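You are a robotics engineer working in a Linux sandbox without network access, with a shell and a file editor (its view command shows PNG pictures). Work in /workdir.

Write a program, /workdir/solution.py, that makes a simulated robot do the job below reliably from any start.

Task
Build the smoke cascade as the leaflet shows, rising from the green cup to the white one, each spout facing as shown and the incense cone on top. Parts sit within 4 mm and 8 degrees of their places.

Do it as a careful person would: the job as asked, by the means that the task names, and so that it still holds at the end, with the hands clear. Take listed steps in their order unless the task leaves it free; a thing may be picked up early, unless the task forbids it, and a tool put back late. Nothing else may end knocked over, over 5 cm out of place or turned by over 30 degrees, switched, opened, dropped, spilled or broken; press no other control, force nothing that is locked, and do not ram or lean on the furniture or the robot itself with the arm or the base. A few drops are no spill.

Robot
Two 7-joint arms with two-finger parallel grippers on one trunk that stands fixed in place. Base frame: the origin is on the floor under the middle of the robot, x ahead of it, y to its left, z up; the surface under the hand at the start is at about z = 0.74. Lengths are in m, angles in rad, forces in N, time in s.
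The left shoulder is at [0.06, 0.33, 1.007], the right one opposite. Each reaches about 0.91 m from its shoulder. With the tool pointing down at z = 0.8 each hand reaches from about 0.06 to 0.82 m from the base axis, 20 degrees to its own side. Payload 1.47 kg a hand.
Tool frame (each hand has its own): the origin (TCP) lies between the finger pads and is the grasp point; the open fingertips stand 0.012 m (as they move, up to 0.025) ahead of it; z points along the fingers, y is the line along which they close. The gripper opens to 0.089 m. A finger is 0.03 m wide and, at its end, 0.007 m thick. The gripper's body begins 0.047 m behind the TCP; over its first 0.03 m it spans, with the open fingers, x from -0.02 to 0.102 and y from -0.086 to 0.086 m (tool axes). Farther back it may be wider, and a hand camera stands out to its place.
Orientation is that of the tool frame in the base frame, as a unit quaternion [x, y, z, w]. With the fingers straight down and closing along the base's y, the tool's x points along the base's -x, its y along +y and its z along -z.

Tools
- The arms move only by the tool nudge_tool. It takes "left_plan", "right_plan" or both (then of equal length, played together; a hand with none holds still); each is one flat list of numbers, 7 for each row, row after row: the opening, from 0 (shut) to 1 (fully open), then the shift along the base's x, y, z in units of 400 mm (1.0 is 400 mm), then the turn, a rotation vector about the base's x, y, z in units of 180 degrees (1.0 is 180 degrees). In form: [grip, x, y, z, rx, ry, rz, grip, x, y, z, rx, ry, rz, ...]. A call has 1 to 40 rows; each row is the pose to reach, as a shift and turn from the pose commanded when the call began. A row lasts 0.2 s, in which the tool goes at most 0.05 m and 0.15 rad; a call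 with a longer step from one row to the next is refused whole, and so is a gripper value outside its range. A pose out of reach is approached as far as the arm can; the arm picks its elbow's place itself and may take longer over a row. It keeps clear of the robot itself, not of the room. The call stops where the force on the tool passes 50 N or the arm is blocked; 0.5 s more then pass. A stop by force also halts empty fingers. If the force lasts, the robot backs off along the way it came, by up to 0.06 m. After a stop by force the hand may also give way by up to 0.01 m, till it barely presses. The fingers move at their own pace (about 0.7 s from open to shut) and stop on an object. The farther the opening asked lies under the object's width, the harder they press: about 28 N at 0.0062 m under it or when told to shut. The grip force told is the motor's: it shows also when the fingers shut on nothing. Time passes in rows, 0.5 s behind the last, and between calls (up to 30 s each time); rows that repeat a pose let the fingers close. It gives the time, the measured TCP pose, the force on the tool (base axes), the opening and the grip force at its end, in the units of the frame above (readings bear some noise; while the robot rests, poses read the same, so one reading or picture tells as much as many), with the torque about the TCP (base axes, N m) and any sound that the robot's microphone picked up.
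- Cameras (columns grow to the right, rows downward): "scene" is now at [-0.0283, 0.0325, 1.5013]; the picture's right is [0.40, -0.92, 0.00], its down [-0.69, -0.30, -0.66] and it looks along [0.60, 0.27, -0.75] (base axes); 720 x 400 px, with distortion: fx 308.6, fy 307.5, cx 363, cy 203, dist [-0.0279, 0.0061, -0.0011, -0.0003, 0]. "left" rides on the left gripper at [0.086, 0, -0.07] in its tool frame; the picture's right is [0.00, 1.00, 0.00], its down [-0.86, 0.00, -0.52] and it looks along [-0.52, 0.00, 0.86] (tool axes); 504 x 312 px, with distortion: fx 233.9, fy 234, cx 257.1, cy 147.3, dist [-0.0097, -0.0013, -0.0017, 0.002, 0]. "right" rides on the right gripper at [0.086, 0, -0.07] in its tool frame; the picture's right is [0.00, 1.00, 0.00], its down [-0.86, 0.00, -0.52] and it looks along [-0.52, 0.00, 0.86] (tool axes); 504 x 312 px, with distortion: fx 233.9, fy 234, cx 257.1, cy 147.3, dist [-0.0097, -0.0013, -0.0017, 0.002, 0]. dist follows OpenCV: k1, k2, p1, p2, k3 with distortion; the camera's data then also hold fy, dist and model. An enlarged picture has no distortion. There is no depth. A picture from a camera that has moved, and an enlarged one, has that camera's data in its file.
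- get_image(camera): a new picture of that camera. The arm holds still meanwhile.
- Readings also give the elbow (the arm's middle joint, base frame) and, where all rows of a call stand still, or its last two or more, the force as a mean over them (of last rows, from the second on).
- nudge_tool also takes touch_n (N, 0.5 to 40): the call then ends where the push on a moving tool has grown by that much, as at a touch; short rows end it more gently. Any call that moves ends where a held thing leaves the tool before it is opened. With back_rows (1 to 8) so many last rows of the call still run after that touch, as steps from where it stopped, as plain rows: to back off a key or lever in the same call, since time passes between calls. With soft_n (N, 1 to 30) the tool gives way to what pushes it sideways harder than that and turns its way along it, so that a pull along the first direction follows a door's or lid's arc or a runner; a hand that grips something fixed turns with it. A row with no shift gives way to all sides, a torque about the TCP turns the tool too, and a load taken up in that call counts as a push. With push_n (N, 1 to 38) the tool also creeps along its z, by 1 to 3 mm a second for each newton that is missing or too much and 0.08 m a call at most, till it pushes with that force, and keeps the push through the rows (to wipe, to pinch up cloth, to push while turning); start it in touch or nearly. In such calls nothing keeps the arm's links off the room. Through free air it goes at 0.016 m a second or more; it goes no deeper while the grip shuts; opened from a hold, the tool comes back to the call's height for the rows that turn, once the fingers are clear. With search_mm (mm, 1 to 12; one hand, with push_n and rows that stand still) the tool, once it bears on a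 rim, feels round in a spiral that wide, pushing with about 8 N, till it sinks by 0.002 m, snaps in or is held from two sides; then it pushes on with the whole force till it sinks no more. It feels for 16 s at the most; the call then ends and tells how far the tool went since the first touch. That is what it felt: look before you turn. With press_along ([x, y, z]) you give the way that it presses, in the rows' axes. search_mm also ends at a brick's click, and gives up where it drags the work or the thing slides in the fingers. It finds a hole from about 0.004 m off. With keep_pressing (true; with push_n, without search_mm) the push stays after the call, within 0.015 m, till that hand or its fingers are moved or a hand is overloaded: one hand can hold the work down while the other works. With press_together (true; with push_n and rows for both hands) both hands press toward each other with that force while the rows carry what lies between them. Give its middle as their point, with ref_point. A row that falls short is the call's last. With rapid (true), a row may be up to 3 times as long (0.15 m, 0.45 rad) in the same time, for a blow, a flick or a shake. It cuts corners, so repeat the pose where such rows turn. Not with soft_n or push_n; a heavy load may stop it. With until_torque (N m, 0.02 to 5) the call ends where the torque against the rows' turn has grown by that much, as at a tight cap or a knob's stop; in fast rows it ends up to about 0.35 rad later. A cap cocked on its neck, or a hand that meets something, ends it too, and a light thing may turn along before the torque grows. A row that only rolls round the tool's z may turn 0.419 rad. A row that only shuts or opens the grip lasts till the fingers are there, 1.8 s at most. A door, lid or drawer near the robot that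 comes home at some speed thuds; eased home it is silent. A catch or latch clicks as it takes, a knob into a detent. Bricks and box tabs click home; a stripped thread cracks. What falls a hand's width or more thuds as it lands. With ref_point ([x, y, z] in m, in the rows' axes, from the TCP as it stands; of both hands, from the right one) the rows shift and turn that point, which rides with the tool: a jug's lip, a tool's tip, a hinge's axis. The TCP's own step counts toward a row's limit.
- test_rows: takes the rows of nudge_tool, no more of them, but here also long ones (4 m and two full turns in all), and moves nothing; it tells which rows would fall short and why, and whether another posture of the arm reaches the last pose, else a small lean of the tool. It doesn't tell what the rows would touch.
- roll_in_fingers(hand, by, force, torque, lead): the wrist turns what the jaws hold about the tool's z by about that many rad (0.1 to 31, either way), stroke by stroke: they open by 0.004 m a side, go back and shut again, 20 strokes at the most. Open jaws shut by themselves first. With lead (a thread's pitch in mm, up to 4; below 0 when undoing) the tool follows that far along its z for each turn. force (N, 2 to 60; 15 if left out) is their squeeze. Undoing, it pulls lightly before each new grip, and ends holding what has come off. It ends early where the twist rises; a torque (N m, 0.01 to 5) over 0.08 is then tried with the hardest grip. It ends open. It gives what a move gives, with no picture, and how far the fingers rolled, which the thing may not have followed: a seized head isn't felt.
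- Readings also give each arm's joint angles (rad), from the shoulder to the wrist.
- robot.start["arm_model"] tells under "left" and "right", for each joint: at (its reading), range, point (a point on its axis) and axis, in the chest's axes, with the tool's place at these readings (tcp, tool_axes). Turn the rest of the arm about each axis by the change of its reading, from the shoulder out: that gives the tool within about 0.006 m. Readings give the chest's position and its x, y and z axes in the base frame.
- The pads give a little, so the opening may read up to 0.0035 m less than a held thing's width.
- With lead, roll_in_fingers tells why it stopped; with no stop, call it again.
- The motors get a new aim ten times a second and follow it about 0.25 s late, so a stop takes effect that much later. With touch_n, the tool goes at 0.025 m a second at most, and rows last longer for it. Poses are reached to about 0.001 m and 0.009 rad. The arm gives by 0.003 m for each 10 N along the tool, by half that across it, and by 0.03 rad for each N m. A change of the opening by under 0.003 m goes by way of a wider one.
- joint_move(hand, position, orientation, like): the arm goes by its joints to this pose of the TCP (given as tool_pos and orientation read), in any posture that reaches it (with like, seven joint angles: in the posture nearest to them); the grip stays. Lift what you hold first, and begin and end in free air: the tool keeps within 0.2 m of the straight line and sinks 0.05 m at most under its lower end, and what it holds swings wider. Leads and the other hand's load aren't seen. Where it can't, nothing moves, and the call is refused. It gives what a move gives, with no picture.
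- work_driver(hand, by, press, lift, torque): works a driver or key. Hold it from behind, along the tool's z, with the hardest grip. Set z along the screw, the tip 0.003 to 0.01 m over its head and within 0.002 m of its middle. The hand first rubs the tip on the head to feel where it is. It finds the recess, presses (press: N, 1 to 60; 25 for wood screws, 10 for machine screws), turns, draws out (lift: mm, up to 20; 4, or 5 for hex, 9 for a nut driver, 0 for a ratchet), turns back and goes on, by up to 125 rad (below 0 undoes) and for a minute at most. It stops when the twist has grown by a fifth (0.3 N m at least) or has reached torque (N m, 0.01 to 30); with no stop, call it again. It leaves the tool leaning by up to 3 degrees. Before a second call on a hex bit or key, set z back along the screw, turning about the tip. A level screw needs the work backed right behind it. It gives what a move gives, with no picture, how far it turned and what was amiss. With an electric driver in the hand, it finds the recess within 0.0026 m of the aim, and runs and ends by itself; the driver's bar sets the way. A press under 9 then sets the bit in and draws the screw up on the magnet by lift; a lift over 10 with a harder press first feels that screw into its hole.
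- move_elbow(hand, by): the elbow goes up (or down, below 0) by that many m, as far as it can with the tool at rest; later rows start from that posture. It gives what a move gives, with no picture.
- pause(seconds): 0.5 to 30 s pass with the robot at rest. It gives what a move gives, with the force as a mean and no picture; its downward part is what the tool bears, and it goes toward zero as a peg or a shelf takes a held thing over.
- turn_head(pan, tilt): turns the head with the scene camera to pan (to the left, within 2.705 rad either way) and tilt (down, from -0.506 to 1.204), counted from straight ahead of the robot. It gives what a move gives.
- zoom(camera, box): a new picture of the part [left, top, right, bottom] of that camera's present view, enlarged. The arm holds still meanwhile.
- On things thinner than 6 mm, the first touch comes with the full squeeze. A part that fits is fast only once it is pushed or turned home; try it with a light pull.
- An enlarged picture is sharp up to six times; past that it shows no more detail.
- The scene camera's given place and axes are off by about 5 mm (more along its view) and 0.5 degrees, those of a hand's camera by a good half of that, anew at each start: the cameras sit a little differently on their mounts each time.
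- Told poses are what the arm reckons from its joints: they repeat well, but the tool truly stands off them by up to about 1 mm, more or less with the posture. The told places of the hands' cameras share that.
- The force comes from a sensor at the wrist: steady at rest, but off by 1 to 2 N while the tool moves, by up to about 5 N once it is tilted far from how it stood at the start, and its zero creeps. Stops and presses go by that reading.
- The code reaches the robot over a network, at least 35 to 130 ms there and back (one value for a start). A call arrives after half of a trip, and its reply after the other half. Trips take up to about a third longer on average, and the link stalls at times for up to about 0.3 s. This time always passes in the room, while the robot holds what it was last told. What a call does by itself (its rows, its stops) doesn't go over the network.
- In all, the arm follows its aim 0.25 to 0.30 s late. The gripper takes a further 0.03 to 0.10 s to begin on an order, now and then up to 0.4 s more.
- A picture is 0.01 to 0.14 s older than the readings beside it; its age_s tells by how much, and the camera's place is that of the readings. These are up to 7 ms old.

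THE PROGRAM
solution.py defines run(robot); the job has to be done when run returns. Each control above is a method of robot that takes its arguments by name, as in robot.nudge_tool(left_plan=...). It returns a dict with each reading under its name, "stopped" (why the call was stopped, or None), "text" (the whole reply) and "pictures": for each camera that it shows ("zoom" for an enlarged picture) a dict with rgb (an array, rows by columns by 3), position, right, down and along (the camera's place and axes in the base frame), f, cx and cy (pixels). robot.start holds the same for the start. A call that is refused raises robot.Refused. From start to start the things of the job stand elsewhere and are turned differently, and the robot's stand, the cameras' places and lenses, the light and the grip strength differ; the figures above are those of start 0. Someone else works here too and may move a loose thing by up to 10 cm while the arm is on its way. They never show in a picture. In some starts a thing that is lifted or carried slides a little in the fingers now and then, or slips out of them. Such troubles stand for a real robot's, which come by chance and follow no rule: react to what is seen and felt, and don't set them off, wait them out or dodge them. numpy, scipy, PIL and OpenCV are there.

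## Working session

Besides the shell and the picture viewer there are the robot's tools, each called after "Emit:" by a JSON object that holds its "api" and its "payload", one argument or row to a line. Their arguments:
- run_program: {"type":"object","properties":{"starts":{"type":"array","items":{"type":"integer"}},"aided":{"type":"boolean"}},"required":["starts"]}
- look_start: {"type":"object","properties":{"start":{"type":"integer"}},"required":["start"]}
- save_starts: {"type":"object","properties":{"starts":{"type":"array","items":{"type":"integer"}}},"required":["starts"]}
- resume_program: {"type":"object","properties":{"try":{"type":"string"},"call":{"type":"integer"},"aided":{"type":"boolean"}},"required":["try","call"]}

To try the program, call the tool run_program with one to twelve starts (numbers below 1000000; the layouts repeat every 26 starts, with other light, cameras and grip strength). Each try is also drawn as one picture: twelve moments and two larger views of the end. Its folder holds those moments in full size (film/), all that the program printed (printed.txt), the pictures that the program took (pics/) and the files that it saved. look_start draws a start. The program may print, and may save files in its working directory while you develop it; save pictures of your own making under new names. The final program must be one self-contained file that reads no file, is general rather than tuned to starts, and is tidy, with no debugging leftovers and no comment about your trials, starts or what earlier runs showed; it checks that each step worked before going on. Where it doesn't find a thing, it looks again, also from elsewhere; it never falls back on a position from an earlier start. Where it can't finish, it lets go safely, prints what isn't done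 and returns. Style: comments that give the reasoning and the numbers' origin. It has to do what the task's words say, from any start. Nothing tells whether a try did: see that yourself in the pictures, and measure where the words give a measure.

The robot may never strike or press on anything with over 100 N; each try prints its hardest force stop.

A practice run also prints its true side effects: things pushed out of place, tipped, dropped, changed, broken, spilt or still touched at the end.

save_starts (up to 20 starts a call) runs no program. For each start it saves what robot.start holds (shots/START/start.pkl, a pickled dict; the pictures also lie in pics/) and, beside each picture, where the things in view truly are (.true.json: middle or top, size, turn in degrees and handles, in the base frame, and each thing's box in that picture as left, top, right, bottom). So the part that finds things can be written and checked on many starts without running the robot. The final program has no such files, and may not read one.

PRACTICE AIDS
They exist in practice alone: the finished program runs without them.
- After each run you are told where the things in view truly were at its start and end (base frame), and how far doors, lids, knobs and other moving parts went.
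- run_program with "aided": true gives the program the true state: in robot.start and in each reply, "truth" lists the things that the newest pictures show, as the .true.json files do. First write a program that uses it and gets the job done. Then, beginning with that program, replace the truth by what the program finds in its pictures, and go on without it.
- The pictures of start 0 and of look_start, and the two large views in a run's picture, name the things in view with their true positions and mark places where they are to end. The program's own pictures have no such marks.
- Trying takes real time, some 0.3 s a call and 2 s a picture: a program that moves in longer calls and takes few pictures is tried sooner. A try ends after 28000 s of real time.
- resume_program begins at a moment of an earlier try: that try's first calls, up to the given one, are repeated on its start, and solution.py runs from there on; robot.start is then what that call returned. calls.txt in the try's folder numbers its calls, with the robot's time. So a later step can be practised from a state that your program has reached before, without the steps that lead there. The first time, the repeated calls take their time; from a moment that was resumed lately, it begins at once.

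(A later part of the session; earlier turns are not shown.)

```bash
cd /workdir/dev; cat src/d_arm.py src/e_bench.py
```

```text
# ---------------------------------------------------------------- the arms

WIDEST = 0.0888                 # the gripper's full opening
PLAY = 0.0035                   # each finger's distance from a part before and after holding it
SQUEEZE = 0.005                 # asked under a part's width: about 20 N
DOWN = pose(turn=(0, np.pi, 0))
MOUNT = pose((0.086, 0, -0.0703), (0, -31.13 * DEG, 0)) @ pose(turn=(0, 0, np.pi / 2))


class Trouble(Exception):
    """A step did not work; the message says what was seen or felt."""


def tool_at(point, yaw, tilt=0.0):
    """A tool pose with the fingers down. They point away from the camera's side by tilt,
    and at yaw 0 the camera rides on the robot's side."""
    return pose(point, (0, 0, yaw)) @ pose(turn=(0, -tilt, 0)) @ DOWN


def pinch(point, yaw, tilt, width, offset, depth):
    """Such a pose that has the point between the pads, offset from their middle and at depth
    from the fingertips."""
    return tool_at(point, yaw, tilt) @ pose((offset, 0, depth - fingertip(width)))


def hull(narrow, wide):
    """Boxes in the tool frame (low and high corners; y for one side) that hold the gripper
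    at all openings from narrow to wide. The sizes are from side views of it."""
    y0, y1, tip = narrow / 2 / MM, wide / 2 / MM, fingertip(narrow) / MM
    boxes = np.array([(-15.5, 15.5, y0, y1 + 7, tip - 40, tip),         # plate
                      (-8, 8, y0, y1 + 14, tip - 50, tip - 8),          # its backing
                      (-15, 15, y0, y1 + 20, -60, tip - 36),            # the linkage, in steps
                      (-15, 15, y0, y1 + 34, -80, tip - 46),
                      (-10, 10, y0, y1 + 53, -90, tip - 53),
                      (-25, 35, -55, 55, -100, -43),                    # body
                      (-42, 42, -55, 55, -250, -100),                   # body and wrist
                      (-60, -30, -20, 20, -122, -82),                   # plug
                      (70, 115, -16, 16, -102, -62),                    # camera
                      (35, 85, -6, 6, -130, -88)]) * MM                 # its strut
    return boxes[:, 0::2], boxes[:, 1::2]


def lowest(T, boxes):
    """The height over the table of boxes at pose T (mirrored in y)."""
    middle, half = (boxes[1] + boxes[0]) / 2, (boxes[1] - boxes[0]) / 2
    mirrored = middle @ T[2, :3] - 2 * np.maximum(middle[:, 1] * T[2, 1], 0)
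    return (mirrored - half @ np.abs(T[2, :3])).min() + T[2, 3] - TABLE


def gap(T, boxes, cloud):
    """The least distance from such boxes to the points of a cloud, each less its doubt
    (the fourth column), and their height over the table."""
    middle, half, height = (boxes[1] + boxes[0]) / 2, (boxes[1] - boxes[0]) / 2, lowest(T, boxes)
    near = cloud[cloud[:, 2] + cloud[:, 3] > TABLE + height - 0.03]
    x, y, z = apply(inv(T), near[:, :3]).T
    least = min(np.min(np.maximum(np.maximum(abs(x - m[0]) - h[0], abs(abs(y) - m[1]) - h[1]),
                                  abs(z - m[2]) - h[2]) - near[:, 3], initial=0.03)
                for m, h in zip(middle, half))
    return least, height


def hand_gap(T, narrow, wide, cloud):
    """The same for the gripper. Past 35 degrees of tilt the wrist joints come low too."""
    gaps = [gap(T, hull(narrow, wide), cloud)]
    if T[2, 2] > -np.cos(35 * DEG):
        gaps.append(gap(T, np.array([[(-0.12, -0.12, -0.32)], [(0.12, 0.12, -0.19)]]), cloud))
    return np.min(gaps, 0)


class Arm:
    def __init__(self, robot, side):
        self.robot, self.side, self.reply = robot, side, robot.start
        self.sign = 1 if side == "left" else -1
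        self.shoulder = np.array([0.06, 0.33 * self.sign, 1.007])
        self.rest = tool_at((0.26, 0.52 * self.sign, 1.09), 0.76 * self.sign + np.pi)
        self.mount = MOUNT          # the camera's true place on the tool, once measured
        self.offset = np.zeros(3)   # between the tool's place by the camera and by the readings
        self.aim = self.measured()  # the commanded pose, from which rows are counted
        self.opening = self.width()
        self.load, self.grip = None, None       # the held part and its pose in the tool frame
        self.failed = []            # poses that it didn't get to, or that gave no hold

    def reading(self, name):
        return self.reply[f"{self.side}_{name}"]

    def width(self):
        return self.reading("width")

    def squeezes(self):
        """Empty fingers get to the opening that was asked, and then the motor rests."""
        return self.reading("gripper_force") > 3 and self.width() > self.opening + 0.8 * MM

    def measured(self):
        return pose(self.reading("tool_pos") + self.offset,
                    Rotation.from_quat(self.reading("orientation")).as_rotvec())

    def posture(self, T):
        """The reach left at pose T, and the last joint's turn there (0 with the camera on
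        the far side). From the arm's model: the wrist lies 0.247 m behind the TCP and
        0.076 m off the tool's axis, and at most 0.649 m from the shoulder."""
        z = T[:3, 2]
        span = T[:3, 3] - 0.247 * z - self.shoulder
        out = unit(span - (span @ z) * z)
        reach = norm(span - 0.076 * out)
        return min(0.649 - reach, reach - 0.2), np.arctan2(-out @ T[:3, 1], out @ T[:3, 0])

    def reaches(self, T):
        """The last joint stops at 3.05 rad; the rest of that is for the elbow's own drift."""
        reach, roll = self.posture(T)
        return reach > 0.01 and abs(roll) < 2.7

    def room(self, T, cloud):
        """The gap of the hand and its load to the things at pose T, and to the table."""
        gaps = [hand_gap(T, self.width(), self.width(), cloud)]
        if self.load:
            gaps.append(gap(T @ self.grip, (self.load.corners[:1], self.load.corners[-1:]), cloud))
        return np.min(gaps, 0)

    def line(self, A, B, step=0.04, turn_step=0.13):
        """Poses on the straight way from A to B, turning the way round that the wrist can."""
        def parts(T):
            lean = swing(-UP, T[:3, 2])
            bearing = np.arctan2(*(T[:3, 3] - self.shoulder)[1::-1])
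            roll = self.posture(T)[1]
            if abs(roll) > 2.7:     # near half a turn only the joint's reading tells which way round
                joint = -self.sign * self.reading("joint angles")[6]
                roll = joint + wrap(roll - joint)
            return lean, yaw_of(pose(turn=-lean) @ T @ DOWN), bearing - roll
        (lean0, yaw0, free0), (lean1, yaw1, free1) = parts(A), parts(B)
        turn = free1 - free0 + wrap(yaw1 - yaw0 - free1 + free0)
        way = B[:3, 3] - A[:3, 3]
        n = int(max(norm(way) / step, np.hypot(turn, norm(lean1 - lean0)) / turn_step)) + 1
        return [pose(A[:3, 3] + way * t, lean0 + (lean1 - lean0) * t) @ upright(0, 0, 0, yaw0 + turn * t) @ DOWN
                for t in np.arange(1, n + 1) / n]

    def rows(self, poses):
        grip = np.clip(self.opening / WIDEST, 0, 1)
        return {f"{self.side}_plan": [float(x) for T in poses for x in
                                      (grip, *(T - self.aim)[:3, 3] / 0.4, *turn_between(self.aim, T) / np.pi)]}

    def move(self, T, step=0.04):
        """Straight to T through free air; the last row is repeated to let the arm settle."""
        poses = self.line(self.aim, T, step) + [T]
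        for i in range(0, len(poses), 40):
            self.reply = self.robot.nudge_tool(**self.rows(poses[i:i + 40]))
            self.aim, at = poses[i:i + 40][-1], self.measured()
            why = self.reply["stopped"]
            if why or norm((at - self.aim)[:3, 3]) > 5 * MM or norm(turn_between(at, self.aim)) > 0.05:
                self.reply = self.robot.pause(seconds=1)
                self.aim = self.measured()
                if self.load and not self.squeezes():   # a stop for a lost load comes 0.5 s late
                    back = (poses[0] - self.aim)[:3, 3]
                    self.load.last = self.load.middle(self.aim @ self.grip) + unit(back) * min(norm(back), 0.1)
                else:
                    self.failed.append(T)
                raise Trouble(f"the {self.side} arm: {why or 'it fell short'}")
            if self.load:
                self.load.last = self.load.middle(self.aim @ self.grip)

    def failures_near(self, T):
        return sum(norm((T - F)[:3, 3]) < 0.06 and norm(turn_between(T, F)) < 0.2 for F in self.failed)

    def ready(self):
        """Goes by its joints to a pose high before the shoulder, with the upper arm straight
        up. On straight ways the elbow wanders, till the first joint may meet its stop."""
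        self.reply = self.robot.joint_move(hand=self.side, position=[0.53, 0.33 * self.sign, 1.07],
                                           orientation=[1, 0, 0, 0], like=[0, 0, 0, 1.78, 0, 1.4, 0])
        self.aim = self.measured()

    def lower(self, depth, force):
        """Down by depth or until something pushes back by force; returns what is left of depth."""
        T = shifted(self.aim, -UP * depth)
        self.reply = self.robot.nudge_tool(**self.rows(self.line(self.aim, T, 3 * MM)[-40:]), touch_n=force)
        at = self.measured()
        self.aim = shifted(T, UP * (at[2, 3] - T[2, 3])) if self.reply["stopped"] else T
        return at[2, 3] - T[2, 3]

    def ease(self, height, zero):
        """Feels its way straight up or down to a height of the TCP, and returns how far it
        stayed short. Aiming 2.5 mm ahead pushes with 4 to 5 N. The hand gives way to side
        forces (counted from zero) at about the arm's own stiffness, and where it sticks it
        rocks a little to each side, as one does with a tight peg."""
        way, stalls = np.sign(height - self.aim[2, 3]), 0
        left = (height - self.measured()[2, 3]) * way
        while left > -2.5 * MM * (way < 0) and stalls < (5 if left > 1.5 * MM else 1):
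            side = (self.reading("wrist_force") - zero) * [1, 1, 0]
            rock = np.array([(0, 0, 0), (0, 0, 0), (1, 0, 0), (-1.5, 1, 0), (0.5, -2, 0)][stalls]) * 0.7 * MM
            T = shifted(self.aim, side * 0.3 * MM * (norm(side) > 0.4) + rock)
            T[2, 3] = height + way * (2.5 * MM - left)
            self.move(T)
            before, left = left, (height - self.measured()[2, 3]) * way
            stalls = stalls + 1 if before - left < 0.6 * MM else 0
        return left

    def open_to(self, width):
        self.opening = min(width, WIDEST)
        self.reply = self.robot.nudge_tool(**self.rows([self.aim] * 2))

    def zoom(self, box):
        """A picture from the hand. Its camera data are finer than the tool's readings, so
        the tool's pose is taken from them."""
        picture = self.robot.zoom(camera=self.side, box=[float(b) for b in box])["pictures"]["zoom"]
        self.aim = camera_pose(picture) @ inv(MOUNT)
        self.offset = self.aim[:3, 3] - self.reading("tool_pos")
        view = View(picture, self.aim @ self.mount)
        view.hand = [(finger_mesh(self.width(), linkage=True), self.aim)]
        if self.load:
            view.hand.append((self.load.mesh, self.aim @ self.grip))
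        return view

    def look(self, points):
        return self.zoom(box_round(self.robot.start["pictures"][self.side], self.aim @ self.mount, points))

    def calibrate(self):
        """Measures how the camera sits on its mount from the fingers at three openings."""
        shots = []
        for width in (0.014, 0.04, 0.066):
            self.open_to(width)
            view = self.look(grid((-0.02, 0.02), (-0.05, 0.05), (-0.005, 0.026)) @ self.aim[:3, :3].T + self.aim[:3, 3])
            view.T, view.eye = MOUNT, MOUNT[:3, 3]
            shots.append((view, finger_mesh(self.width()), ()))
        shifts = grid(*[np.arange(-13, 14) * MM] * 3)
        T = best_of(shots, [np.eye(4)], shifts, MM)
        # The spread is that which the robot's description gives for the mount, or a little more.
        T = fit(shots, T, MOUNT, np.r_[[5 * MM] * 3, [0.3 * DEG] * 3], np.eye(4))
        good = np.mean([match(view, mesh, T)[0] for view, mesh, _ in shots]) > 0.35
        if good:
            self.mount = inv(T) @ MOUNT
        return good


# ---------------------------------------------------------------- the things on the table

GOOD = 0.4          # a match above this is the thing: true ones reach 0.5 to 0.9, chance ones 0.2
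SURE = 0.56         # a part's shadow can pass for it with up to 0.5
ROUGH = 0.02        # the doubt after a search: the scene camera's half degree, and its mount

# In the leaflet's frame, by the head's pictures: the table's corners with 0.07 m to spare for
# where the leaflet stands on it, and the wall behind it.
TABLE_TOP = (-0.45, -0.54), (0.2, 0.54)
WALL = grid([0.21], np.arange(-0.9, 0.9, 0.025), np.arange(0, 0.5, 0.025))


class Thing:
    """period is the turn after which it looks the same (0 if it is round); step (mm) and turns
    are the spacing and the number of yaws of the search for it; for tint see tint()."""

    def __init__(self, name, mesh, period, step, turns, tint, spacing=2.5 * MM):
        self.name, self.mesh, self.period, self.tint = name, mesh, period, np.array(tint)
        self.step, self.yaws = step * MM, np.arange(turns) * period / turns
        self.skin = mesh.cloud(spacing)
        self.corners = grid(*zip(mesh.V.min(0), mesh.V.max(0)))
        self.radius = norm(self.corners - self.corners.mean(0)).max()
        self.height = mesh.V[:, 2].max()
        self.pose = None            # None while it is not known, or in a hand
        self.last = None            # where its middle was last known to be
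        self.doubt = 0.0            # how far off the pose may be
        self.on = None              # the thing that carries it

    def middle(self, T=None):
        return apply(self.pose if T is None else T, UP * self.height / 2)

    def top(self, T=None):
        """The top of its axis while it stands, else its middle."""
        T = self.pose if T is None else T
        return apply(T, UP * self.height) if T[2, 2] > 0.9 else self.middle(T)

    def distance(self, point):
        return norm(apply(self.pose, self.skin) - point).min()

    def bottom(self, T):
        return apply(T, self.mesh.V)[:, 2].min()

    def laid(self, T, level=TABLE):
        """T raised or lowered so that the thing touches that level."""
        return shifted(T, UP * (level - self.bottom(T)))

    def base(self):
        """The thing on the table that carries this one, else itself."""
        return self.on.base() if self.on else self

    def spins(self):
        """The turns about its own axis that make no difference."""
        return [upright(0, 0, 0, a) for a in np.arange(0, 6.28, self.period or np.pi / 8)]


class Part(Thing):
    def fits(self, support, seat, entry):
        """It belongs at pose seat in the support's frame, which it enters by entry (mm)."""
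        self.support, self.seat, self.entry = support, seat, entry * MM
        self.origin = None          # the pose from which it was last taken up
< truncated lines 294-450 >
...      skins = [(apply(t.pose, t.skin), t.doubt) for t in self.known(but)]
        if self.leaflet.pose is not None:
            skins.append((apply(self.leaflet.pose, WALL), 0.01))
        return np.vstack([np.insert(skin, 3, doubt, 1) for skin, doubt in skins] + [np.zeros((0, 4))])

    def on_table(self, points):
        if self.leaflet.pose is None:
            return np.ones(len(points), bool)
        own = apply(inv(self.leaflet.pose), points)[:, :2]
        return ((own > TABLE_TOP[0]) & (own < TABLE_TOP[1])).all(1)

    def unexplained(self, view, part):
        """A view without the edges of the other things, which a hand's camera puts right to
        2 mm and the head's to 10 mm. The holder's sides, and its grain, look much like a stem."""
        others = [t for t in self.known([part]) if view.shows(apply(t.pose, t.skin)).any()]
        view = view.without([outline(view, t.mesh, t.pose, count=800)[0] for t in others],
                            2 * MM if view.hand else 10 * MM)
        view.grain = 2.5 if part in self.stems else 1
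        return view

    def blockers(self, view, thing, T):
        """The meshes, with their poses, that may hide some of a thing at pose T."""
        ray, found, family = thing.middle(T) - view.eye, list(view.hand), self.family(thing.base())
        for other in self.known([thing]):
            place = T @ inv(thing.pose) @ other.pose if other in family else other.pose
            to = other.middle(place) - view.eye
            if norm(to - ray * np.clip(to @ ray / (ray @ ray), 0, 1)) < thing.radius + other.radius:
                found.append((other.mesh, place))
        return found

    def shots(self, view, thing, T):
        """What fit() needs for a thing at pose T. All that is put together with it counts as
        one body, so that a dark stem's end is placed by the whole basin."""
        shots = [(view, thing.mesh, self.blockers(view, thing, T))]
        for other in self.family(thing.base()):
            if other is not thing:
                place = inv(thing.pose) @ other.pose
                if view.shows(apply(T @ place, other.skin[::10])).any():
                    shots.append((view, other.mesh.moved(place), self.blockers(view, other, T @ place)))
        return shots

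    def settle(self, view, thing, T, reach, turn):
        """The best pose on the same level within reach and turn of T, its match, and the
        share of it that is in sight."""
        base = thing.base()
        if not base.period and abs(T[2, 2]) > 0.9:
            turn = 0
        finest = max(0.8 * MM, 1 / view.scale(thing.middle(T)))
        expected, slack = T, np.array([reach, reach, 0, 0, 0, turn / 4])
        while True:
            step = max(reach / 9, finest)
            n = int(np.ceil(turn * base.radius / step / 2))
            poses = [turned(T, UP * turn * k / max(n, 1), thing.top(T)) for k in range(-n, n + 1)]
            T = best_of(self.shots(view, thing, T), poses, level_grid(reach, step), step)
            if step == finest:
                break
            reach, turn = 1.5 * step, min(turn, 3 * step / base.radius)
        fits = []
        for start in (T, expected) if norm((T - expected)[:3, 3]) < 5 * MM else (T,):
            shots = self.shots(view, thing, start)
            T = fit(shots, start, pose(thing.top(start)), slack, expected)
            matches = np.array([match(view, mesh, T, others) for _, mesh, others in shots])
            fits.append((matches.prod(1).sum(), T, *matches[0]))
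        return max(fits, key=first)[1:]

    def faced(self, view, thing, T):
        """T, or the look-alike of it that the picture favours; None if the picture can't tell.
        The basin's sockets stand the same after half a turn, but for their colours; a cup is
        the same after an eighth of a turn, but for its spout."""
        others = self.blockers(view, thing, T)
        if thing is self.basin:
            rims = [apply(T, circle(11.5, SOCKET_TOP, 16, *tier[2]) * MM) for tier in TIERS[1:3]]
            r, _, b = np.subtract(*[colour(view, rim[in_sight(view.eye, rim, others)]) for rim in rims])
            if r - b < -0.3:        # the yellow socket's place is bluer than the blue one's
                return self.settle(view, thing, T @ upright(0, 8 * MM, 0, np.pi), 3 * MM, DEG)[0]
            return T if r - b > 0.3 or len(self.family(thing)) > 1 else None
        if thing in self.cups:
            poses = [T @ upright(0, 0, 0, k * np.pi / 4) for k in range(8)]
            scores = []
            for P in poses:
                points, normals = outline(view, thing.mesh, P, others, 800)
                spout = (apply(inv(P), points)[:, 0] > thing.corners[:, 1].max() + MM) & view.shows(points)
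                scores.append(spout.sum() > 8 and agreement(view, points[spout], normals[spout], np.zeros((1, 3)),
                                                            0.4 * MM * view.scale(T[:3, 3]))[0])
            next_best, best = np.argsort(scores)[-2:]
            return poses[best] if scores[best] > max(scores[next_best] + 0.15, 0.3) else None
        return T

    def best_faced(self, view, thing, T):
        faced = self.faced(view, thing, T)
        return T if faced is None else faced

    def track(self, view, thing, need=GOOD):
        """Brings a thing's pose up to date from a hand's picture; False if it isn't seen there."""
        rough = thing.doubt > 5 * MM
        turn = min(0.6, max(3 * thing.doubt, 4 * MM) / thing.base().radius)
        T, score, share = self.settle(view, thing, thing.pose, max(1.5 * thing.doubt, 4 * MM), turn)
        if score < SURE and not rough:      # it may have been nudged
            wider = self.settle(view, thing, thing.pose, 0.025, 3 * turn)
            if wider[1] > max(score + 0.15, SURE) and wider[2] > 0.8 * share:
                T, score, share = wider
        if score < need or share < (0.25 if rough and thing is not self.leaflet else 0.1):
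            return False
        if rough:
            T = self.faced(view, thing, T)
        if T is not None:
            self.set(thing, T, max(0.5 * MM, 1.5 / view.scale(thing.middle(T))))
        return T is not None

    def tumble(self, views, part, T):
        """The best pose near T of a part that may lie any way, and its match. One picture
        doesn't tell its height, so then it is kept on its level."""
        level, single = part.bottom(T), len(views) == 1

        def shots(T):
            return [(view, part.mesh, self.blockers(view, part, T)) for view in views]

        def better(T, turns, step):
            poses = [turned(T, T[:3, :3] @ turn, part.middle(T)) for turn in turns]
            steps = np.arange(-2, 3) * step
            if single:
                poses = [part.laid(P, level) for P in poses]
            return best_of(shots(T), poses, grid(steps, steps, [0] if single else steps), step)

        for step, turn in ((2.5 * MM, 0.2), (1.8 * MM, 0.12), (1.2 * MM, 0.06), (0.8 * MM, 0.03)):
            T = better(T, grid((-turn, 0, turn), (-turn, 0, turn), [0]), step)
            if part.period and step > MM:
                T = better(T, grid([0], [0], np.arange(0, part.period, np.pi / 16)), step)
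        slack = np.r_[3 * MM, 3 * MM, 3 * MM * (not single), [3 * DEG] * 3]
        T = fit(shots(T), T, pose(part.middle(T)), slack)
        scores, shares = np.array([match(view, mesh, T, others) for view, mesh, others in shots(T)]).T
        # A scrap of an outline matches too easily, and nothing floats or leans on air.
        propped = part.bottom(T) > TABLE + 0.015 or (part in self.stems and 0.2 < abs(T[2, 2]) < 0.98)
        belief = 0.7 if propped and self.alone(part, T) else 1
        return T, belief * scores @ shares / max(shares.sum(), 0.6 if single else 0.9)

    def alone(self, part, T):
        """Whether a part at pose T touches nothing but the table or the basin's floor."""
        others = self.cloud([part])[:, :3]
        others = cKDTree(others[others[:, 2] > TABLE + (BASIN_FLOOR + 3) * MM])
        return others.query(apply(T, part.skin))[0].min() > 5 * MM

    def pin_down(self, views, part):
        """Places a part, which is roughly found, from two close pictures."""
        views, step = [self.unexplained(view, part) for view in views], 3.5 * MM
        poses = [shifted(T, part.middle() * [1, 1, 0]) for T in part.lies()]
        across = np.arange(-6, 7) * step
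        shifts = grid(across, across, np.arange(11) * step)
        scores = sum(search(view, part.mesh, poses, shifts, step, self.blockers(view, part, part.pose), 100)
                     for view in views)
        starts = [shifted(poses[k], shifts[scores[k].argmax()]) for k in np.argsort(-scores.max(1))[:8]]
        T, score = max((self.tumble(views, part, T) for T in [part.pose] + starts), key=second)
        if score > SURE:
            for view in views:
                T = self.best_faced(view, part, T)
            self.set(part, self.at_rest(part, T), MM)
        return score > SURE

    def at_rest(self, part, T):
        """Two pictures give a height to about 4 mm and a lean to a few degrees. What the part
        must be resting on tells them better."""
        middle, is_stem = part.middle(T), part in self.stems
        if is_stem and T[2, 2] < 0:     # its ends are alike
            T = T @ pose(UP * part.height, (np.pi, 0, 0))
        if lean_of(T) < max(5 * DEG, 6 * MM / part.height):
            T = upright(*(middle - UP * part.height / 2), yaw_of(T))
            for seat in part.seats_near(middle, 5 * MM):
                if abs(T[2, 3] - seat[2, 3]) < 5 * MM:
                    return part.laid(T, seat[2, 3])
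        floor = TABLE + BASIN_FLOOR * MM * (norm((middle - self.basin.middle())[:2]) < 0.08)
        alone = self.alone(part, T)
        if alone and is_stem and lean_of(T) > 70 * DEG:     # then it lies flat on one side
            T = turned(T, swing(T[:3, 2], T[:3, 2] * [1, 1, 0]), middle)
            side = max([*T[:3, :2].T, *-T[:3, :2].T], key=lambda normal: normal[2])
            T = turned(T, swing(side, UP), middle)
        return part.laid(T, floor) if -6 * MM < part.bottom(T) - floor < (8 if alone else 3) * MM else T

    def candidates(self, view, thing, poses, cells):
        """Those poses, shifted by one of cells, where the picture's edges suit the thing,
        best first."""
        cells = cells[view.shows(cells + UP * (TABLE + 0.015))]
        # Within a tile the thing is seen from nearly the same side, so one outline will do.
        tiles = np.round(cells[:, :2] / (0.4 * (view.eye[2] - TABLE))) @ [1, 1000]
        best, which = np.zeros(len(cells)), np.zeros(len(cells), int)
        for tile in (tiles == k for k in np.unique(tiles)):
            middle = cells[tile].mean(0)
            scores = search(view, thing.mesh, [shifted(T, middle) for T in poses], cells[tile] - middle,
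                            thing.step, count=100)
            best[tile], which[tile] = scores.max(0), scores.argmax(0)
        apart = min(0.5 * thing.radius, 0.02 if thing in self.parts else 1)
        while len(best) and best.max() > 0.25:
            k = best.argmax()
            yield shifted(poses[which[k]], cells[k])
            best[norm(cells - cells[k]) < apart] = 0

    def find(self, views, thing, centre, reach, fallen=False):
        """Searches the table in these pictures for a thing, by its edges and its colour."""
        cells = level_grid(reach, thing.step) + [*centre[:2], 0]
        cells = cells[(norm((cells - centre)[:, :2]) < reach) & self.on_table(cells)]
        poses = [upright(0, 0, TABLE, yaw) for yaw in thing.yaws]
        if fallen:                      # it may also lie on the holder or across the basin
            views, poses = [self.unexplained(view, thing) for view in views], list(thing.lies())
            under = cKDTree(self.cloud([self.leaflet, *self.parts])[:, :2]).query(cells[:, :2])[0] < 0.01
            cells = np.vstack([cells, cells[under] + UP * self.holder.height])
        elif thing is self.leaflet:     # it faces the robot
            poses = [T for T in poses if T[:2, 0] @ unit(centre[:2]) > 0.6]
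        elif thing.pose is not None:    # pushed aside, it isn't turned half round
            poses = [T @ spin for T in poses for spin in thing.spins()]
            poses = [T for T in poses if T[:, 0] @ thing.pose[:, 0] > 0.2]
        # Light changes the brightness most. A fallen part shows other faces, so it gets more leeway.
        leeway, found = np.array([0.7, 0.17, 0.25]) * (1.4 if fallen else 1), [(0, None, None)]
        for view in views:
            for T in itertools.islice(self.candidates(view, thing, poses, cells), 40 if fallen else 15):
                others = self.blockers(view, thing, T)
                if ((abs(tint(view, thing, T, others) - thing.tint) > leeway).any()
                        or not in_sight(view.eye, thing.top(T)[None], others)[0]):
                    continue
                if fallen:
                    T, score = self.tumble([view], thing, T)
                else:
                    turn = thing.period / len(thing.yaws)
                    T, score, share = self.settle(view, thing, T, 1.5 * thing.step, turn)
                    score *= min(share / 0.7, 1)
                found.append((score, T, view))
                if score > (0.72 if fallen else 0.6):
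                    break
        score, T, view = max(found, key=first)
        if score > GOOD:
            self.set(thing, self.best_faced(view, thing, T), ROUGH)
        return score > GOOD

    def missing(self, views):
        """The fitted parts that these pictures should show in their places, but don't."""
        gone = []
        for part in self.fitted():
            scores, shares = np.array([match(view, part.mesh, part.pose, self.blockers(view, part, part.pose))
                                       for view in views]).T
            if part.on in gone or (shares.sum() > 0.4 and scores @ shares < GOOD * shares.sum()):
                gone.append(part)
        return gone

    def sort_stems(self, view):
        """Tells from a picture of the holder which stem stands in which of its holes."""
        holes = [self.holder.pose @ pose((x * MM, 0, STEM_FOOT * MM)) for x in SLOTS]
        scores = np.zeros((4, 4))
        for (i, stem), (j, hole) in itertools.product(enumerate(self.stems), enumerate(holes)):
            points, normals = outline(view, stem.mesh, hole, count=400)
            end = points[:, 2] > stem.top(hole)[2] - 6 * MM
            scores[i, j] = agreement(view, points[end], normals[end], level_grid(3 * MM, MM),
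                                     0.5 * MM * view.scale(hole[:3, 3])).max()
        order = max(itertools.permutations(range(4)), key=lambda order: scores[range(4), order].sum())
        for stem, j in zip(self.stems, order):
            stem.pose, stem.doubt, stem.on = holes[j], self.holder.doubt, self.holder
        return scores[range(4), order].min() > 0.3
```

```bash
cd /workdir/dev; cat src/f_job.py
```

```text
# ---------------------------------------------------------------- the job

CLEAR = 0.015       # the gap kept on the way
HOVER = 0.045       # the height over a grasp from which the part is looked at

# Patches (ahead, left, half depth, half width) that cover the table round the basin.
TILES = [(x, y, 0.16, 0.28) for x in (-0.13, 0.15) for y in (-0.25, 0.25)]

# The part is at pose start, the tool takes it at start @ hold, and place is where on the
# table it is put down again (None if it goes to its goal).
Plan = collections.namedtuple("Plan", "cost arm start hold width place")
NO_PLAN = Plan(np.inf, *[None] * 5)


def blocked(eye, point, cloud):
    """Whether the cloud comes within 4 mm of the line of sight, short of its last 10 mm."""
    way, to = unit(eye - point), cloud[:, :3] - point
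    along = to @ way
    return bool(((along > 0.01) & ((to * to).sum(1) - along ** 2 < 0.004 ** 2)).any())


def ball(centre, radius):
    return centre + np.vstack([np.eye(3), -np.eye(3)]) * radius


class Builder:
    def __init__(self, robot):
        self.robot, self.bench = robot, Bench()
        self.arms = [Arm(robot, side) for side in ("left", "right")]
        self.arm = None             # the arm at work; the other one rests
        self.gaze = robot.start["head pan, tilt"][0]
        self.spots = []             # places that are known to be on the table
        self.hemmed_in = None       # a part that has to be got out before the building goes on
        self.shaken = False         # whether a mishap may have upset the cascade

    # ------------------------------------------------------------ getting about

    def route(self, arm, B):
        """Two points by way of which the arm and its load get to pose B, clear of all."""
        cloud = self.bench.cloud()

        def free(P, Q, gap_, height):
            return all(arm.posture(T)[0] > 0.005 and (arm.room(T, cloud) > (gap_, height)).all()
                       for T in arm.line(P, Q, 0.012, 0.12)[::-1])

        def exits(E):
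            """Open places next to an end. Straight up the hand may pass close by things."""
            inward = unit((arm.shoulder - E[:3, 3]) * [1, 1, 0])
            sides = [0 * UP, 0.06 * inward, 0.14 * inward, 0.07 * np.cross(UP, inward), -0.07 * np.cross(UP, inward)]
            gap_, height = np.minimum(arm.room(E, cloud) - MM, (CLEAR, 0.04))
            for up, side in itertools.product((0, 0.025, 0.05, 0.08, 0.12, 0.17, 0.23), sides):
                T = shifted(E, UP * up + side)
                if (arm.posture(T)[0] > 0.005 and (arm.room(T, cloud) > (CLEAR, 0.04)).all()
                        and free(E, T, gap_ if side.any() else min(gap_, 0), height)):
                    yield T, up + 1.5 * norm(side)

        if norm((B - arm.aim)[:3, 3]) < 0.03 and free(arm.aim, B, 3 * MM, 3 * MM):
            return []
        pairs = itertools.product(exits(arm.aim), exits(B))
        for (P, _), (Q, _) in sorted(pairs, key=lambda pair: pair[0][1] + pair[1][1]):
            if free(P, Q, CLEAR, 0.04):
                return [P, Q]
        arm.failed.append(B)
        raise Trouble(f"no free way for the {arm.side} arm")

    def go(self, arm, T):
        for stop in self.route(arm, T) + [T]:
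            if norm((stop - arm.aim)[:3, 3]) > 0.5 * MM or norm(turn_between(stop, arm.aim)) > 0.3 * DEG:
                arm.move(stop)

    def use(self, arm, afresh=False):
        """Makes this the arm at work. One whose first joint nears its stop starts afresh."""
        if afresh or self.arm is not arm or abs(arm.reading("joint angles")[0]) > 2.2:
            if self.load():         # it stays over the table
                out = (arm.aim[:3, 3] - arm.shoulder) * [1, 1, 0]
                self.go(arm, tool_at(arm.shoulder + unit(out) * min(norm(out), 0.5) + UP * 0.06,
                                     yaw_of(arm.aim @ DOWN)))
            else:
                self.park()
            self.arm = arm
            arm.ready()

    def travel(self, arm, T):
        self.use(arm)
        self.go(arm, T)

    def park(self):
        if self.arm:
            self.go(self.arm, self.arm.rest)
            self.arm = None

    def load(self):
        return self.arm and self.arm.load

    # ------------------------------------------------------------ looking

    def scene_views(self, centre, patches):
        """Pictures from the head of patches of table (ahead, left, half depth, half width)."""
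        self.park()
        bearing = np.arctan2(centre[1], centre[0])
        # The head is 0.76 m above the table.
        self.robot.turn_head(pan=float(bearing), tilt=float(np.arctan2(0.76, norm(centre[:2]))))
        T = camera_pose(self.robot.get_image(camera="scene")["pictures"]["scene"])
        for x, y, dx, dy in patches:
            points = apply(upright(*centre[:2], TABLE, bearing), grid((x - dx, x + dx), (y - dy, y + dy), (0, 0.04)))
            box = box_round(self.robot.start["pictures"]["scene"], T, points)
            picture = self.robot.zoom(camera="scene", box=[float(b) for b in box])["pictures"]["zoom"]
            yield View(picture, camera_pose(picture))

    def hand_views(self, point, radius, ignore=()):
        """Pictures of what lies within radius of a point, each from another side."""
        options, taken = [], []
        for arm, turn, tilt, far in itertools.product(
                [self.arm] if self.load() else self.arms, np.arange(16) * np.pi / 8, (0, 0.3, -0.3), (0, 0.08, 0.16)):
            T = tool_at((0, 0, 0), turn, tilt)
            # The point is put above the picture's middle, since the fingers show below it.
            T = shifted(T, point - apply(T @ MOUNT, np.array([0, -0.15, 1]) * (0.17 + radius + far)))
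            if arm.reaches(T) and arm.posture(T)[0] > 0.025 and not arm.failures_near(T):
                effort = norm((T - arm.aim)[:3, 3]) + 0.1 * abs(arm.posture(T)[1] - arm.posture(arm.aim)[1])
                options.append((effort + 0.3 * (arm is not self.arm) + 0.5 * abs(tilt) + 4 * far, arm, T))
        for _, arm, T in sorted(options, key=first):
            eye = apply(T, MOUNT[:3, 3])
            if (all(unit(eye - point) @ other < 0.85 for other in taken)
                    and (arm.room(T, self.bench.cloud()) > (CLEAR + 0.005, 0.06)).all()
                    and not blocked(eye, point, self.bench.cloud(ignore))):
                taken.append(unit(eye - point))
                self.travel(arm, T)
                yield arm.look(ball(point, radius))

    def inspect(self, thing):
        """A close look at a thing, from a second side if need be; its neighbours profit too."""
        bench = self.bench
        point, radius = thing.middle(), thing.radius + 0.025 + thing.doubt
        if thing is bench.leaflet:  # it is too big for a picture, so its nearer corner is taken
            point = min(apply(thing.pose, [(0.02, 0.14, 0.04), (0.02, -0.14, 0.04)]),
                        key=lambda corner: min(norm(corner - arm.shoulder) for arm in self.arms))
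            radius = 0.16
        for view in itertools.islice(self.hand_views(point, radius, bench.family(thing)), 2):
            if bench.track(view, thing, SURE if thing in bench.parts and not thing.on else GOOD):
                for other in bench.known([thing]):
                    if (other.doubt > 5 * MM and not other.on
                            and view.shows(apply(other.pose, other.corners)).all()):
                        bench.track(view, other, SURE)
                return True
        return False

    def examine(self, part):
        """Close looks from two sides at a part that may lie any way, and on anything."""
        bench, views = self.bench, []
        for view in itertools.islice(self.hand_views(part.middle(), part.radius + 0.03, [part]), 2):
            views.append(view)
            for base in bench.known(bench.parts + [bench.leaflet]):
                if norm((part.middle() - base.middle())[:2]) < 0.12:
                    bench.track(view, base, SURE)
        return len(views) == 2 and bench.pin_down(views, part)

    def search_for(self, thing):
        """Looks round the place where a thing last was, then over the whole table."""
        bench = self.bench
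        centre = np.r_[bench.basin.middle()[:2], TABLE]
        last = centre if thing.last is None else np.r_[thing.last[:2], TABLE]
        thing.on, thing.doubt, is_part = None, ROUGH, thing in bench.parts

        def found(views, spot, reach):
            return (bench.find(list(views), thing, spot, reach, fallen=is_part)
                    and (self.examine(thing) if is_part else self.inspect(thing)))

        def found_near(spot, sides):
            views = self.hand_views(spot, 0.13 + thing.radius / 2, bench.things)
            return any(found([view], spot, 0.2) for view in itertools.islice(views, sides))

        # A thing is pushed aside by 0.1 m at most, and a fallen one seldom bounces farther.
        if found_near(last, 3) or (not self.load() and found(self.scene_views(centre, TILES), centre, 0.6)):
            return
        spots = level_grid(0.6, 0.2) + centre
        spots = spots[bench.on_table(spots) & (norm(spots - centre) < 0.55)]
        if not any(found_near(spot, 1) for spot in sorted(spots, key=lambda spot: norm(spot - last))):
            raise Trouble(f"the {thing.name} is not to be seen")

    def relocate(self, thing):
        """For a thing that may not be where it was thought to be."""
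        if thing.on:                # its carrier may have been moved
            self.relocate(thing.base())
        elif thing in self.bench.parts and thing.origin is not None:
            known = thing.pose
            for thing.pose in thing.seats_near(thing.last, 0.03):
                if self.examine(thing):
                    return
            thing.pose = known
        if thing.pose is None or lean_of(thing.pose) > DEG or not self.inspect(thing):
            self.search_for(thing)

    def audit(self):
        """Looks at the cascade from two sides; a part that has left it is to be fitted anew."""
        bench, self.shaken = self.bench, False
        cascade = bench.family(bench.basin)
        top = max(thing.top()[2] for thing in cascade)
        views = self.hand_views(np.r_[bench.basin.middle()[:2], (top + TABLE) / 2], 0.12, cascade)
        views = list(itertools.islice((view for view in views if bench.track(view, bench.basin)), 2))
        if not views:
            raise Trouble("the cascade is not to be seen")
        for part in bench.missing(views):
            print(f"The {part.name} is no longer seen in its place.")
            part.on, part.doubt = None, ROUGH

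    def survey(self):
        bench = self.bench
        for arm in self.arms:
            calibrated = arm.calibrate()
            arm.move(shifted(arm.aim, UP * max(0, arm.rest[2, 3] - arm.aim[2, 3])))
            arm.move(arm.rest)
            if not (calibrated or arm.calibrate()):
                print(f"The {arm.side} camera's mount could not be measured; its given place is used.")
        for pan in self.gaze + np.array([0, 0.6, -0.6]):
            centre = np.array([0.6 * np.cos(pan), 0.6 * np.sin(pan), TABLE])
            wide, = self.scene_views(centre, [(0.1, 0, 0.35, 0.45)])
            if bench.find([wide], bench.basin, centre, 0.4):
                break
        else:
            raise Trouble("the basin is not to be seen")
        centre = bench.basin.middle()
        wide, *tiles = self.scene_views(centre, [(0.15, 0, 0.35, 0.4)] + TILES)
        bench.find([wide], bench.leaflet, centre, 0.5)
        sorted_ = bench.find(tiles, bench.holder, centre, 0.55) and bench.sort_stems(max(
            tiles, key=lambda view: view.shows(apply(bench.holder.pose, bench.holder.skin) + UP * 0.05).sum()))
        for part in bench.parts:
            if part not in bench.stems:
                bench.find(tiles, part, centre, 0.6)
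        self.spots = [t.middle() for t in bench.known([bench.leaflet])]
        self.relocate(bench.basin)
        if bench.leaflet.pose is None:
            with contextlib.suppress(Trouble):      # it is only wanted as an obstacle
                self.search_for(bench.leaflet)
        elif bench.leaflet.doubt > 5 * MM:
            self.inspect(bench.leaflet)
        if not sorted_ or bench.holder.doubt > 5 * MM:
            self.relocate(bench.holder)
        if not sorted_:
            views = self.hand_views(bench.holder.middle() + UP * 0.04, 0.13, bench.family(bench.holder))
            any(bench.sort_stems(view) for view in itertools.islice(views, 3))

    # ------------------------------------------------------------ choosing a hold

    def rate(self, arm, T, width, rise, watched, cloud):
        """The cost of having the tool at T, and rise above it; infinite where that can't be."""
        if not (arm.reaches(T) and arm.reaches(shifted(T, UP * rise))):
            return np.inf
        room = np.inf
        for up in (0, rise / 2, rise):
            room, height = np.minimum(hand_gap(shifted(T, UP * up), width, width + 2 * PLAY, cloud), (room, 1))
            if min(room, height - MM) < 0:
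                return np.inf
        reach, roll = arm.posture(T)
        hidden = blocked(apply(T, MOUNT[:3, 3]) + UP * rise, watched, cloud)
        return (3 * max(0, 1 - reach / 0.05) + 6 * max(0, abs(roll) - 2.1) ** 2
                + 0.1 * abs(roll - arm.posture(arm.aim)[1]) + 5 * max(0, 1 - room / (3 * MM))
                + 4 * hidden + 10 * arm.failures_near(T))

    def best_spin(self, arm, part, place, hold, cloud, at_goal):
        """Of the part's equivalent poses at a place, the best for this hold: (cost, pose)."""
        rise = part.entry + 0.02 if at_goal else HOVER
        watched = apply(place, UP * (part.entry + 2 * MM)) if at_goal else part.top(place)
        return min(((self.rate(arm, place @ spin @ hold, part.width, rise, watched, cloud), place @ spin)
                    for spin in part.spins()), key=first)

    def plan_move(self, part, source, target, to_goal):
        """The best plan that takes a standing part from source to target."""
        cloud, best = self.bench.cloud([part]), NO_PLAN
        clouds = [cloud[norm((cloud[:, :3] - T[:3, 3])[:, :2]) < 0.25] for T in (source, target)]
        for (cost, hold), arm in itertools.product(part.holds, self.arms):
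            cost += 0.5 * (arm is not self.arm)
            if cost < best.cost:
                here, start = self.best_spin(arm, part, source, hold, clouds[0], False)
                if cost + here < best.cost:
                    there, end = self.best_spin(arm, part, target, hold, clouds[1], to_goal)
                    plan = Plan(cost + here + there, arm, start, hold, part.width, None if to_goal else end)
                    best = min(best, plan, key=first)
        return best

    def free_spots(self, part):
        """Open places on the table, first those that suit both arms. The table is convex,
        so all between two known spots is on it."""
        cloud = self.bench.cloud([part])[::5, :2]
< truncated lines 286-317 >
...s fallen or is in the way: a hold, and a free place to put it down
        standing, or nearer to that."""
        cloud, spots, best = self.bench.cloud([part]), self.free_spots(part)[:12], NO_PLAN
        for (cost, start, hold, width, end), arm in itertools.product(sorted(part.turns(), key=first), self.arms):
            if cost < best.cost:
                cost += self.rate(arm, start @ hold, width, HOVER, part.middle(), cloud)
            if cost < best.cost:
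                there, place = self.best_place(arm, part, hold, width, end, spots, cloud)
                best = min(best, Plan(cost + there, arm, start, hold, width, place), key=first)
        return best

    # ------------------------------------------------------------ handling

    def pick(self, part, plan):
        """Takes a part up; False if a last look shows that it isn't as the plan has it."""
        bench, (_, arm, start, hold, width, _) = self.bench, plan
        stands = lean_of(start) < DEG
        if abs(arm.opening - width - 2 * PLAY) > MM:
            arm.open_to(width + 2 * PLAY)
        self.travel(arm, shifted(start @ hold, UP * HOVER))
        part.pose = start
        view = arm.look(ball(part.top() - UP * 0.012 * stands, 0.045 if stands else part.radius + 0.02))
        # Two pictures have placed a fallen part better than this slanting one could.
        if not (bench.track(view, part) if stands else bench.settle(view, part, start, 4 * MM, 0.05)[1] > 0.3):
            part.doubt = ROUGH
            return False
        if stands:
            part.pose = bench.best_faced(view, part, part.pose)
        if norm(part.top() - part.top(start)) > 6 * MM or norm(turn_between(start, part.pose)) > 0.15:
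            return False
        grasp = part.pose @ hold
        arm.move(shifted(grasp, UP * 0.025))
        left = arm.lower(0.025, 4)
        if left > (1.5 if stands else 4) * MM:      # there the fingertips go down to the table
            arm.failed.append(grasp)
            raise Trouble(f"the hand met something on its way down to the {part.name}")
        # A fallen part may settle between the pads into a narrower width; the fingers must follow.
        arm.open_to(max(width - (SQUEEZE if stands else 0.02), 0))
        if not arm.squeezes() or arm.width() > width + (2.5 if stands else 6) * MM:
            shut = arm.width()
            arm.failed.append(grasp)
            arm.open_to(width + 2 * PLAY)
            raise Trouble(f"the fingers shut to {shut / MM:.1f} mm on the {part.name}")
        arm.load, arm.grip = part, inv(shifted(grasp, UP * left)) @ part.pose
        part.origin, part.pose, part.on = part.pose, None, None
        arm.move(shifted(arm.aim, UP * 0.028), 0.008)   # slowly, out of a hole 20 mm deep at most
        return True

    def check_grip(self, arm, view, margin=0.08):
        """Measures how the part lies between the pads. They leave it free to slide in their
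        own plane and to turn about the closing line. A big change is believed only if it
        matches better by margin."""
        part, fingers = arm.load, view.hand[:-1]
        if not arm.squeezes():
            raise Trouble(f"the {part.name} has left the fingers")
        T = expected = arm.aim @ arm.grip
        frame = arm.aim @ pose((0, 0, fingertip(part.width) - 7 * MM))
        frame = turned(frame, swing(frame[:3, 2], np.cross(frame[:3, 1], np.cross(frame[:3, 1], UP))), frame[:3, 3])
        # One picture can hardly tell a part that sits lower from one that sits farther away.
        # It is gravity that makes parts slide, so the fit is much freer down than across.
        for reach, turn, step in ((0.015, 0.2, 1.5 * MM), (0.003, 0.04, 0.6 * MM)):
            shifts = grid((-step, 0, step), [0], np.arange(-reach, reach + step / 2, step)) @ frame[:3, :3].T
            turns = np.linspace(-turn, turn, 2 * int(turn * part.height / step / 2 + 1) + 1)
            poses = [turned(T, frame[:3, 1] * a, frame[:3, 3]) for a in turns]
            T = best_of([(view, part.mesh, fingers)], poses, shifts, step)
            if part in self.bench.cups:     # a slanting pad may miss a scallop, and the cup turns
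                poses = [T @ upright(0, 0, 0, a * turn) for a in np.linspace(-0.8, 0.8, 9)]
                T = best_of([(view, part.mesh, fingers)], poses, shifts, step)
        spin = 3 if part in self.bench.cups else 0.5 * (part.period > 0)
        slack = np.array([0.06 * MM, 0.1 * MM, 2 * MM, 0.1 * DEG, 2 * DEG, spin * DEG])
        fits = [fit([(view, part.mesh, fingers)], start, frame, slack, expected) for start in (expected, T)]
        scores = [match(view, part.mesh, T, fingers)[0] for T in fits]
        T = fits[int(scores[1] > scores[0] + margin)]
        if max(scores) < GOOD:
            raise Trouble(f"the {part.name} is not to be seen between the fingers")
        arm.grip = inv(arm.aim) @ T
        view.hand[-1] = (part.mesh, T)

    def approach(self, arm):
        """Brings the load over its place, a little aside where it would hide what it is to
        enter; returns the turn about the part's axis that was chosen."""
        part, cloud = arm.load, self.bench.cloud()
        cost, T = self.best_spin(arm, part, part.goal(), inv(arm.grip), cloud, True)
        tool, options = T @ inv(arm.grip), []
        mouth = apply(part.goal(), circle(5, part.entry / MM, 4) * MM)
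        back = unit(tool[:3, 0] * [-1, -1, 0])
        for up, aside in itertools.product((0.012, 0.02, 0.03, 0.045, 0.06), (0, 0.012, 0.025, 0.04)):
            over = shifted(tool, UP * (part.entry + up) + back * aside)
            if arm.reaches(over) and arm.room(over, cloud)[0] > (4 * MM if aside else -1):
                seen = in_sight(apply(over, MOUNT[:3, 3]), mouth, [(part.mesh, over @ arm.grip)])
                options.append((up + aside + 0.03 * (~seen).sum(), over))
        if cost == np.inf or not options:
            raise Trouble(f"the {part.name} can't be put in place as it is held")
        self.travel(arm, min(options, key=first)[1])
        return inv(part.goal()) @ T

    def insert(self, arm):
        """Fits the load to its support and lets go. It is home when it meets resistance at the
        right height; after any other end the hand backs off and looks again."""
        part, bench = arm.load, self.bench
        # A picture is least sure along its line of sight, so further tries feel along that.
        offsets, looked_round = [0, 0, 2, -2, 3.5, -3.5], False
        for _ in range(10):
            spin = self.approach(arm)
            mouth, before = apply(part.goal(), UP * part.entry), arm.aim @ arm.grip
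            view = arm.look(np.vstack([ball(mouth, 0.032), apply(before, part.corners * 1.2)]))
            self.check_grip(arm, view)
            if not (bench.track(view, part.support) or looked_round):
                self.relocate(part.support)
                looked_round = True
                if self.next_part() is not part:
                    return
                continue
            if (norm(apply(part.goal(), UP * part.entry) - mouth) > 5 * MM
                    or norm(turn_between(before, arm.aim @ arm.grip)) > 0.06):
                continue
            sideways = unit(arm.aim[:3, 0] * [1, 1, 0]) * offsets.pop(0) * MM
            home = shifted(part.goal() @ spin @ inv(arm.grip), sideways)
            arm.move(shifted(home, UP * (part.entry + 0.008)), 0.015)
            arm.move(shifted(home, UP * (part.entry + 0.002)), 0.015)
            zero = np.array(arm.reading("wrist_force"))
            if abs(arm.ease(home[2, 3], zero)) < 2.5 * MM and self.seated(arm):
                self.release(arm, part.goal() @ spin)
                return self.check_place(part, arm.look(ball(part.top() - UP * 0.012, 0.045)))
            if arm.ease(home[2, 3] + part.entry + 0.003, zero) > MM:
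                self.release(arm, arm.aim @ arm.grip)
                raise Trouble(f"the {part.name} sticks")
            if not offsets:
                break
        raise Trouble(f"the {part.name} does not go home")

    def seated(self, arm):
        """Whether the load, still held, stands straight and deep enough; a part that has
        given way between the pads lets the hand sink just as well."""
        part, grip = arm.load, arm.grip
        arm.move(shifted(arm.aim, UP * (arm.measured()[2, 3] - arm.aim[2, 3])))
        view = arm.look(apply(arm.aim @ grip, part.corners * 1.3))
        view.hand.insert(0, (part.support.mesh, part.support.pose))
        self.check_grip(arm, view, 0.25)    # little of the part shows now
        off, arm.grip = inv(part.goal()) @ arm.aim @ arm.grip, grip
        return lean_of(off) < 8 * DEG and abs(off[2, 3]) < 4 * MM

    def check_place(self, part, view):
        """A part counts as fitted once a picture shows it in its place, out of the hand."""
        bench = self.bench
        bench.track(view, bench.basin if part in bench.cups else part.support)
        part.pose = part.goal()
        if not (bench.track(view, part) and part.at_goal()):
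            raise Trouble(f"the {part.name} is not seen in its place")
        part.pose, part.on = part.goal(), part.support

    def set_down(self, arm, place):
        """Puts the load on the table by touch, since it may have slid in the fingers."""
        part = arm.load
        self.travel(arm, shifted(place @ inv(arm.grip), UP * 0.02))
        arm.lower(0.03, 3)
        if lean_of(place) < (part.rights + 5) * DEG:
            place = upright(*place[:2, 3], TABLE, yaw_of(place))
        self.release(arm, place)
        part.doubt = ROUGH

    def put_away(self, arm):
        """Puts the load down on a free spot, standing if it hangs about upright."""
        part, T = arm.load, arm.aim @ arm.grip
        if lean_of(T) < 25 * DEG:
            T = upright(0, 0, 0, yaw_of(T))
        _, place = self.best_place(arm, part, inv(arm.grip), arm.width(), T, self.free_spots(part),
                                   self.bench.cloud())
        if place is None:
            raise Trouble(f"there is no room to put the {part.name} down")
        self.set_down(arm, place)

    def release(self, arm, T):
        part, arm.load = arm.load, None
        self.bench.set(part, T, MM)
        arm.open_to(arm.width() + 2 * PLAY)
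        arm.move(shifted(arm.aim, UP * HOVER), 0.012)

    # ------------------------------------------------------------ step by step

    def next_part(self):
        return self.hemmed_in or next((p for p in self.bench.parts if p.on is not p.support), None)

    def carry_out(self, part, plan):
        if plan is NO_PLAN:
            raise Trouble(f"no hold on the {part.name} is free and in reach")
        if self.pick(part, plan):
            if part is self.hemmed_in:
                self.hemmed_in = None
            if plan.place is not None:
                self.set_down(plan.arm, plan.place)

    def fetch(self, part):
        """Takes a part up for fitting, or else stands it up, or else makes room round it."""
        bench, fitted = self.bench, self.bench.fitted()
        neighbours = sorted(bench.known([part]), key=lambda other: other.distance(part.middle()))
        neighbours = [other for other in neighbours if other.distance(part.middle()) < 0.09]
        for other in neighbours:
            if other.doubt > 5 * MM:
                self.inspect(other.base())
        plan = self.plan(part) if lean_of(part.pose) < DEG and not self.hemmed_in else NO_PLAN
        if plan is NO_PLAN:
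            plan = self.plan_turn(part)
        movable = [other for other in neighbours if other in bench.parts]
        if plan is NO_PLAN and movable:     # the cascade comes apart from the top only
            self.hemmed_in, part = part, fitted[-1] if movable[0] in fitted else movable[0]
            plan = self.plan_turn(part)
        self.carry_out(part, plan)

    def advance(self, part):
        """Does the next thing for a part, by where it is now."""
        parts, fitted = self.bench.parts, self.bench.fitted()
        if self.load() is part and lean_of(self.arm.aim @ self.arm.grip) < 25 * DEG:
            self.insert(self.arm)
        elif self.load():
            self.put_away(self.arm)
        elif part.pose is None or part.doubt > 5 * MM:
            self.relocate(part)
        elif part.at_goal():
            part.pose, part.on = part.goal(), part.support
        elif self.shaken and fitted and lean_of(part.pose) < DEG:
            self.audit()
        elif fitted and parts.index(fitted[-1]) > parts.index(part):    # keep the leaflet's order
            self.carry_out(fitted[-1], self.plan_turn(fitted[-1]))
        else:
            self.fetch(part)

    def recover(self, part, again):
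        """After a step that failed. A part that is still held gets one more try, with the
        arm in a fresh posture, and after that a new hold."""
        arm = self.arm
        if not self.load():
            part.doubt = ROUGH
        elif not arm.squeezes():
            arm.load = None
        else:
            self.use(arm, afresh=True)
            if again:
                self.put_away(arm)

    def build(self):
        failures, failed = collections.Counter(), False
        # A part takes two or three steps; the rest is for mishaps.
        for _ in range(150):
            part = self.next_part()
            try:
                if failed:
                    failed = False
                    self.recover(part, failures[part] > 1)
                self.advance(part)
            except (Trouble, self.robot.Refused) as trouble:
                failures[part] += 1
                failed = self.shaken = True
                if failures[part] > 7:
                    raise
                print(f"Trying again: {trouble}.")
            if self.next_part() is None:
                self.audit()
            if self.next_part() is None:
                return
        raise Trouble("it takes too many steps")

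    def wind_up(self):
        """Leaves the hands empty and clear of the work."""
        arm = self.arm
        if self.load() and arm.squeezes():
            with contextlib.suppress(Trouble, self.robot.Refused):
                self.put_away(arm)
        if self.load() and arm.squeezes():      # then onto whatever is under it
            with contextlib.suppress(Trouble, self.robot.Refused):
                any(arm.lower(0.1, 3) > 3 * MM for _ in range(4))
                self.release(arm, arm.aim @ arm.grip)
        self.park()


def run(robot):
    builder = Builder(robot)
    try:
        builder.survey()
        builder.build()
    except (Trouble, robot.Refused) as trouble:
        print(f"Stopped: {trouble}.")
    try:
        builder.wind_up()
    except (Trouble, robot.Refused) as trouble:
        print(f"The arm is not parked: {trouble}.")
    left = [part.name for part in builder.bench.parts if part.on is not part.support]
    print(f"Not fitted: {', '.join(left)}." if left else "The smoke cascade is built.")
```

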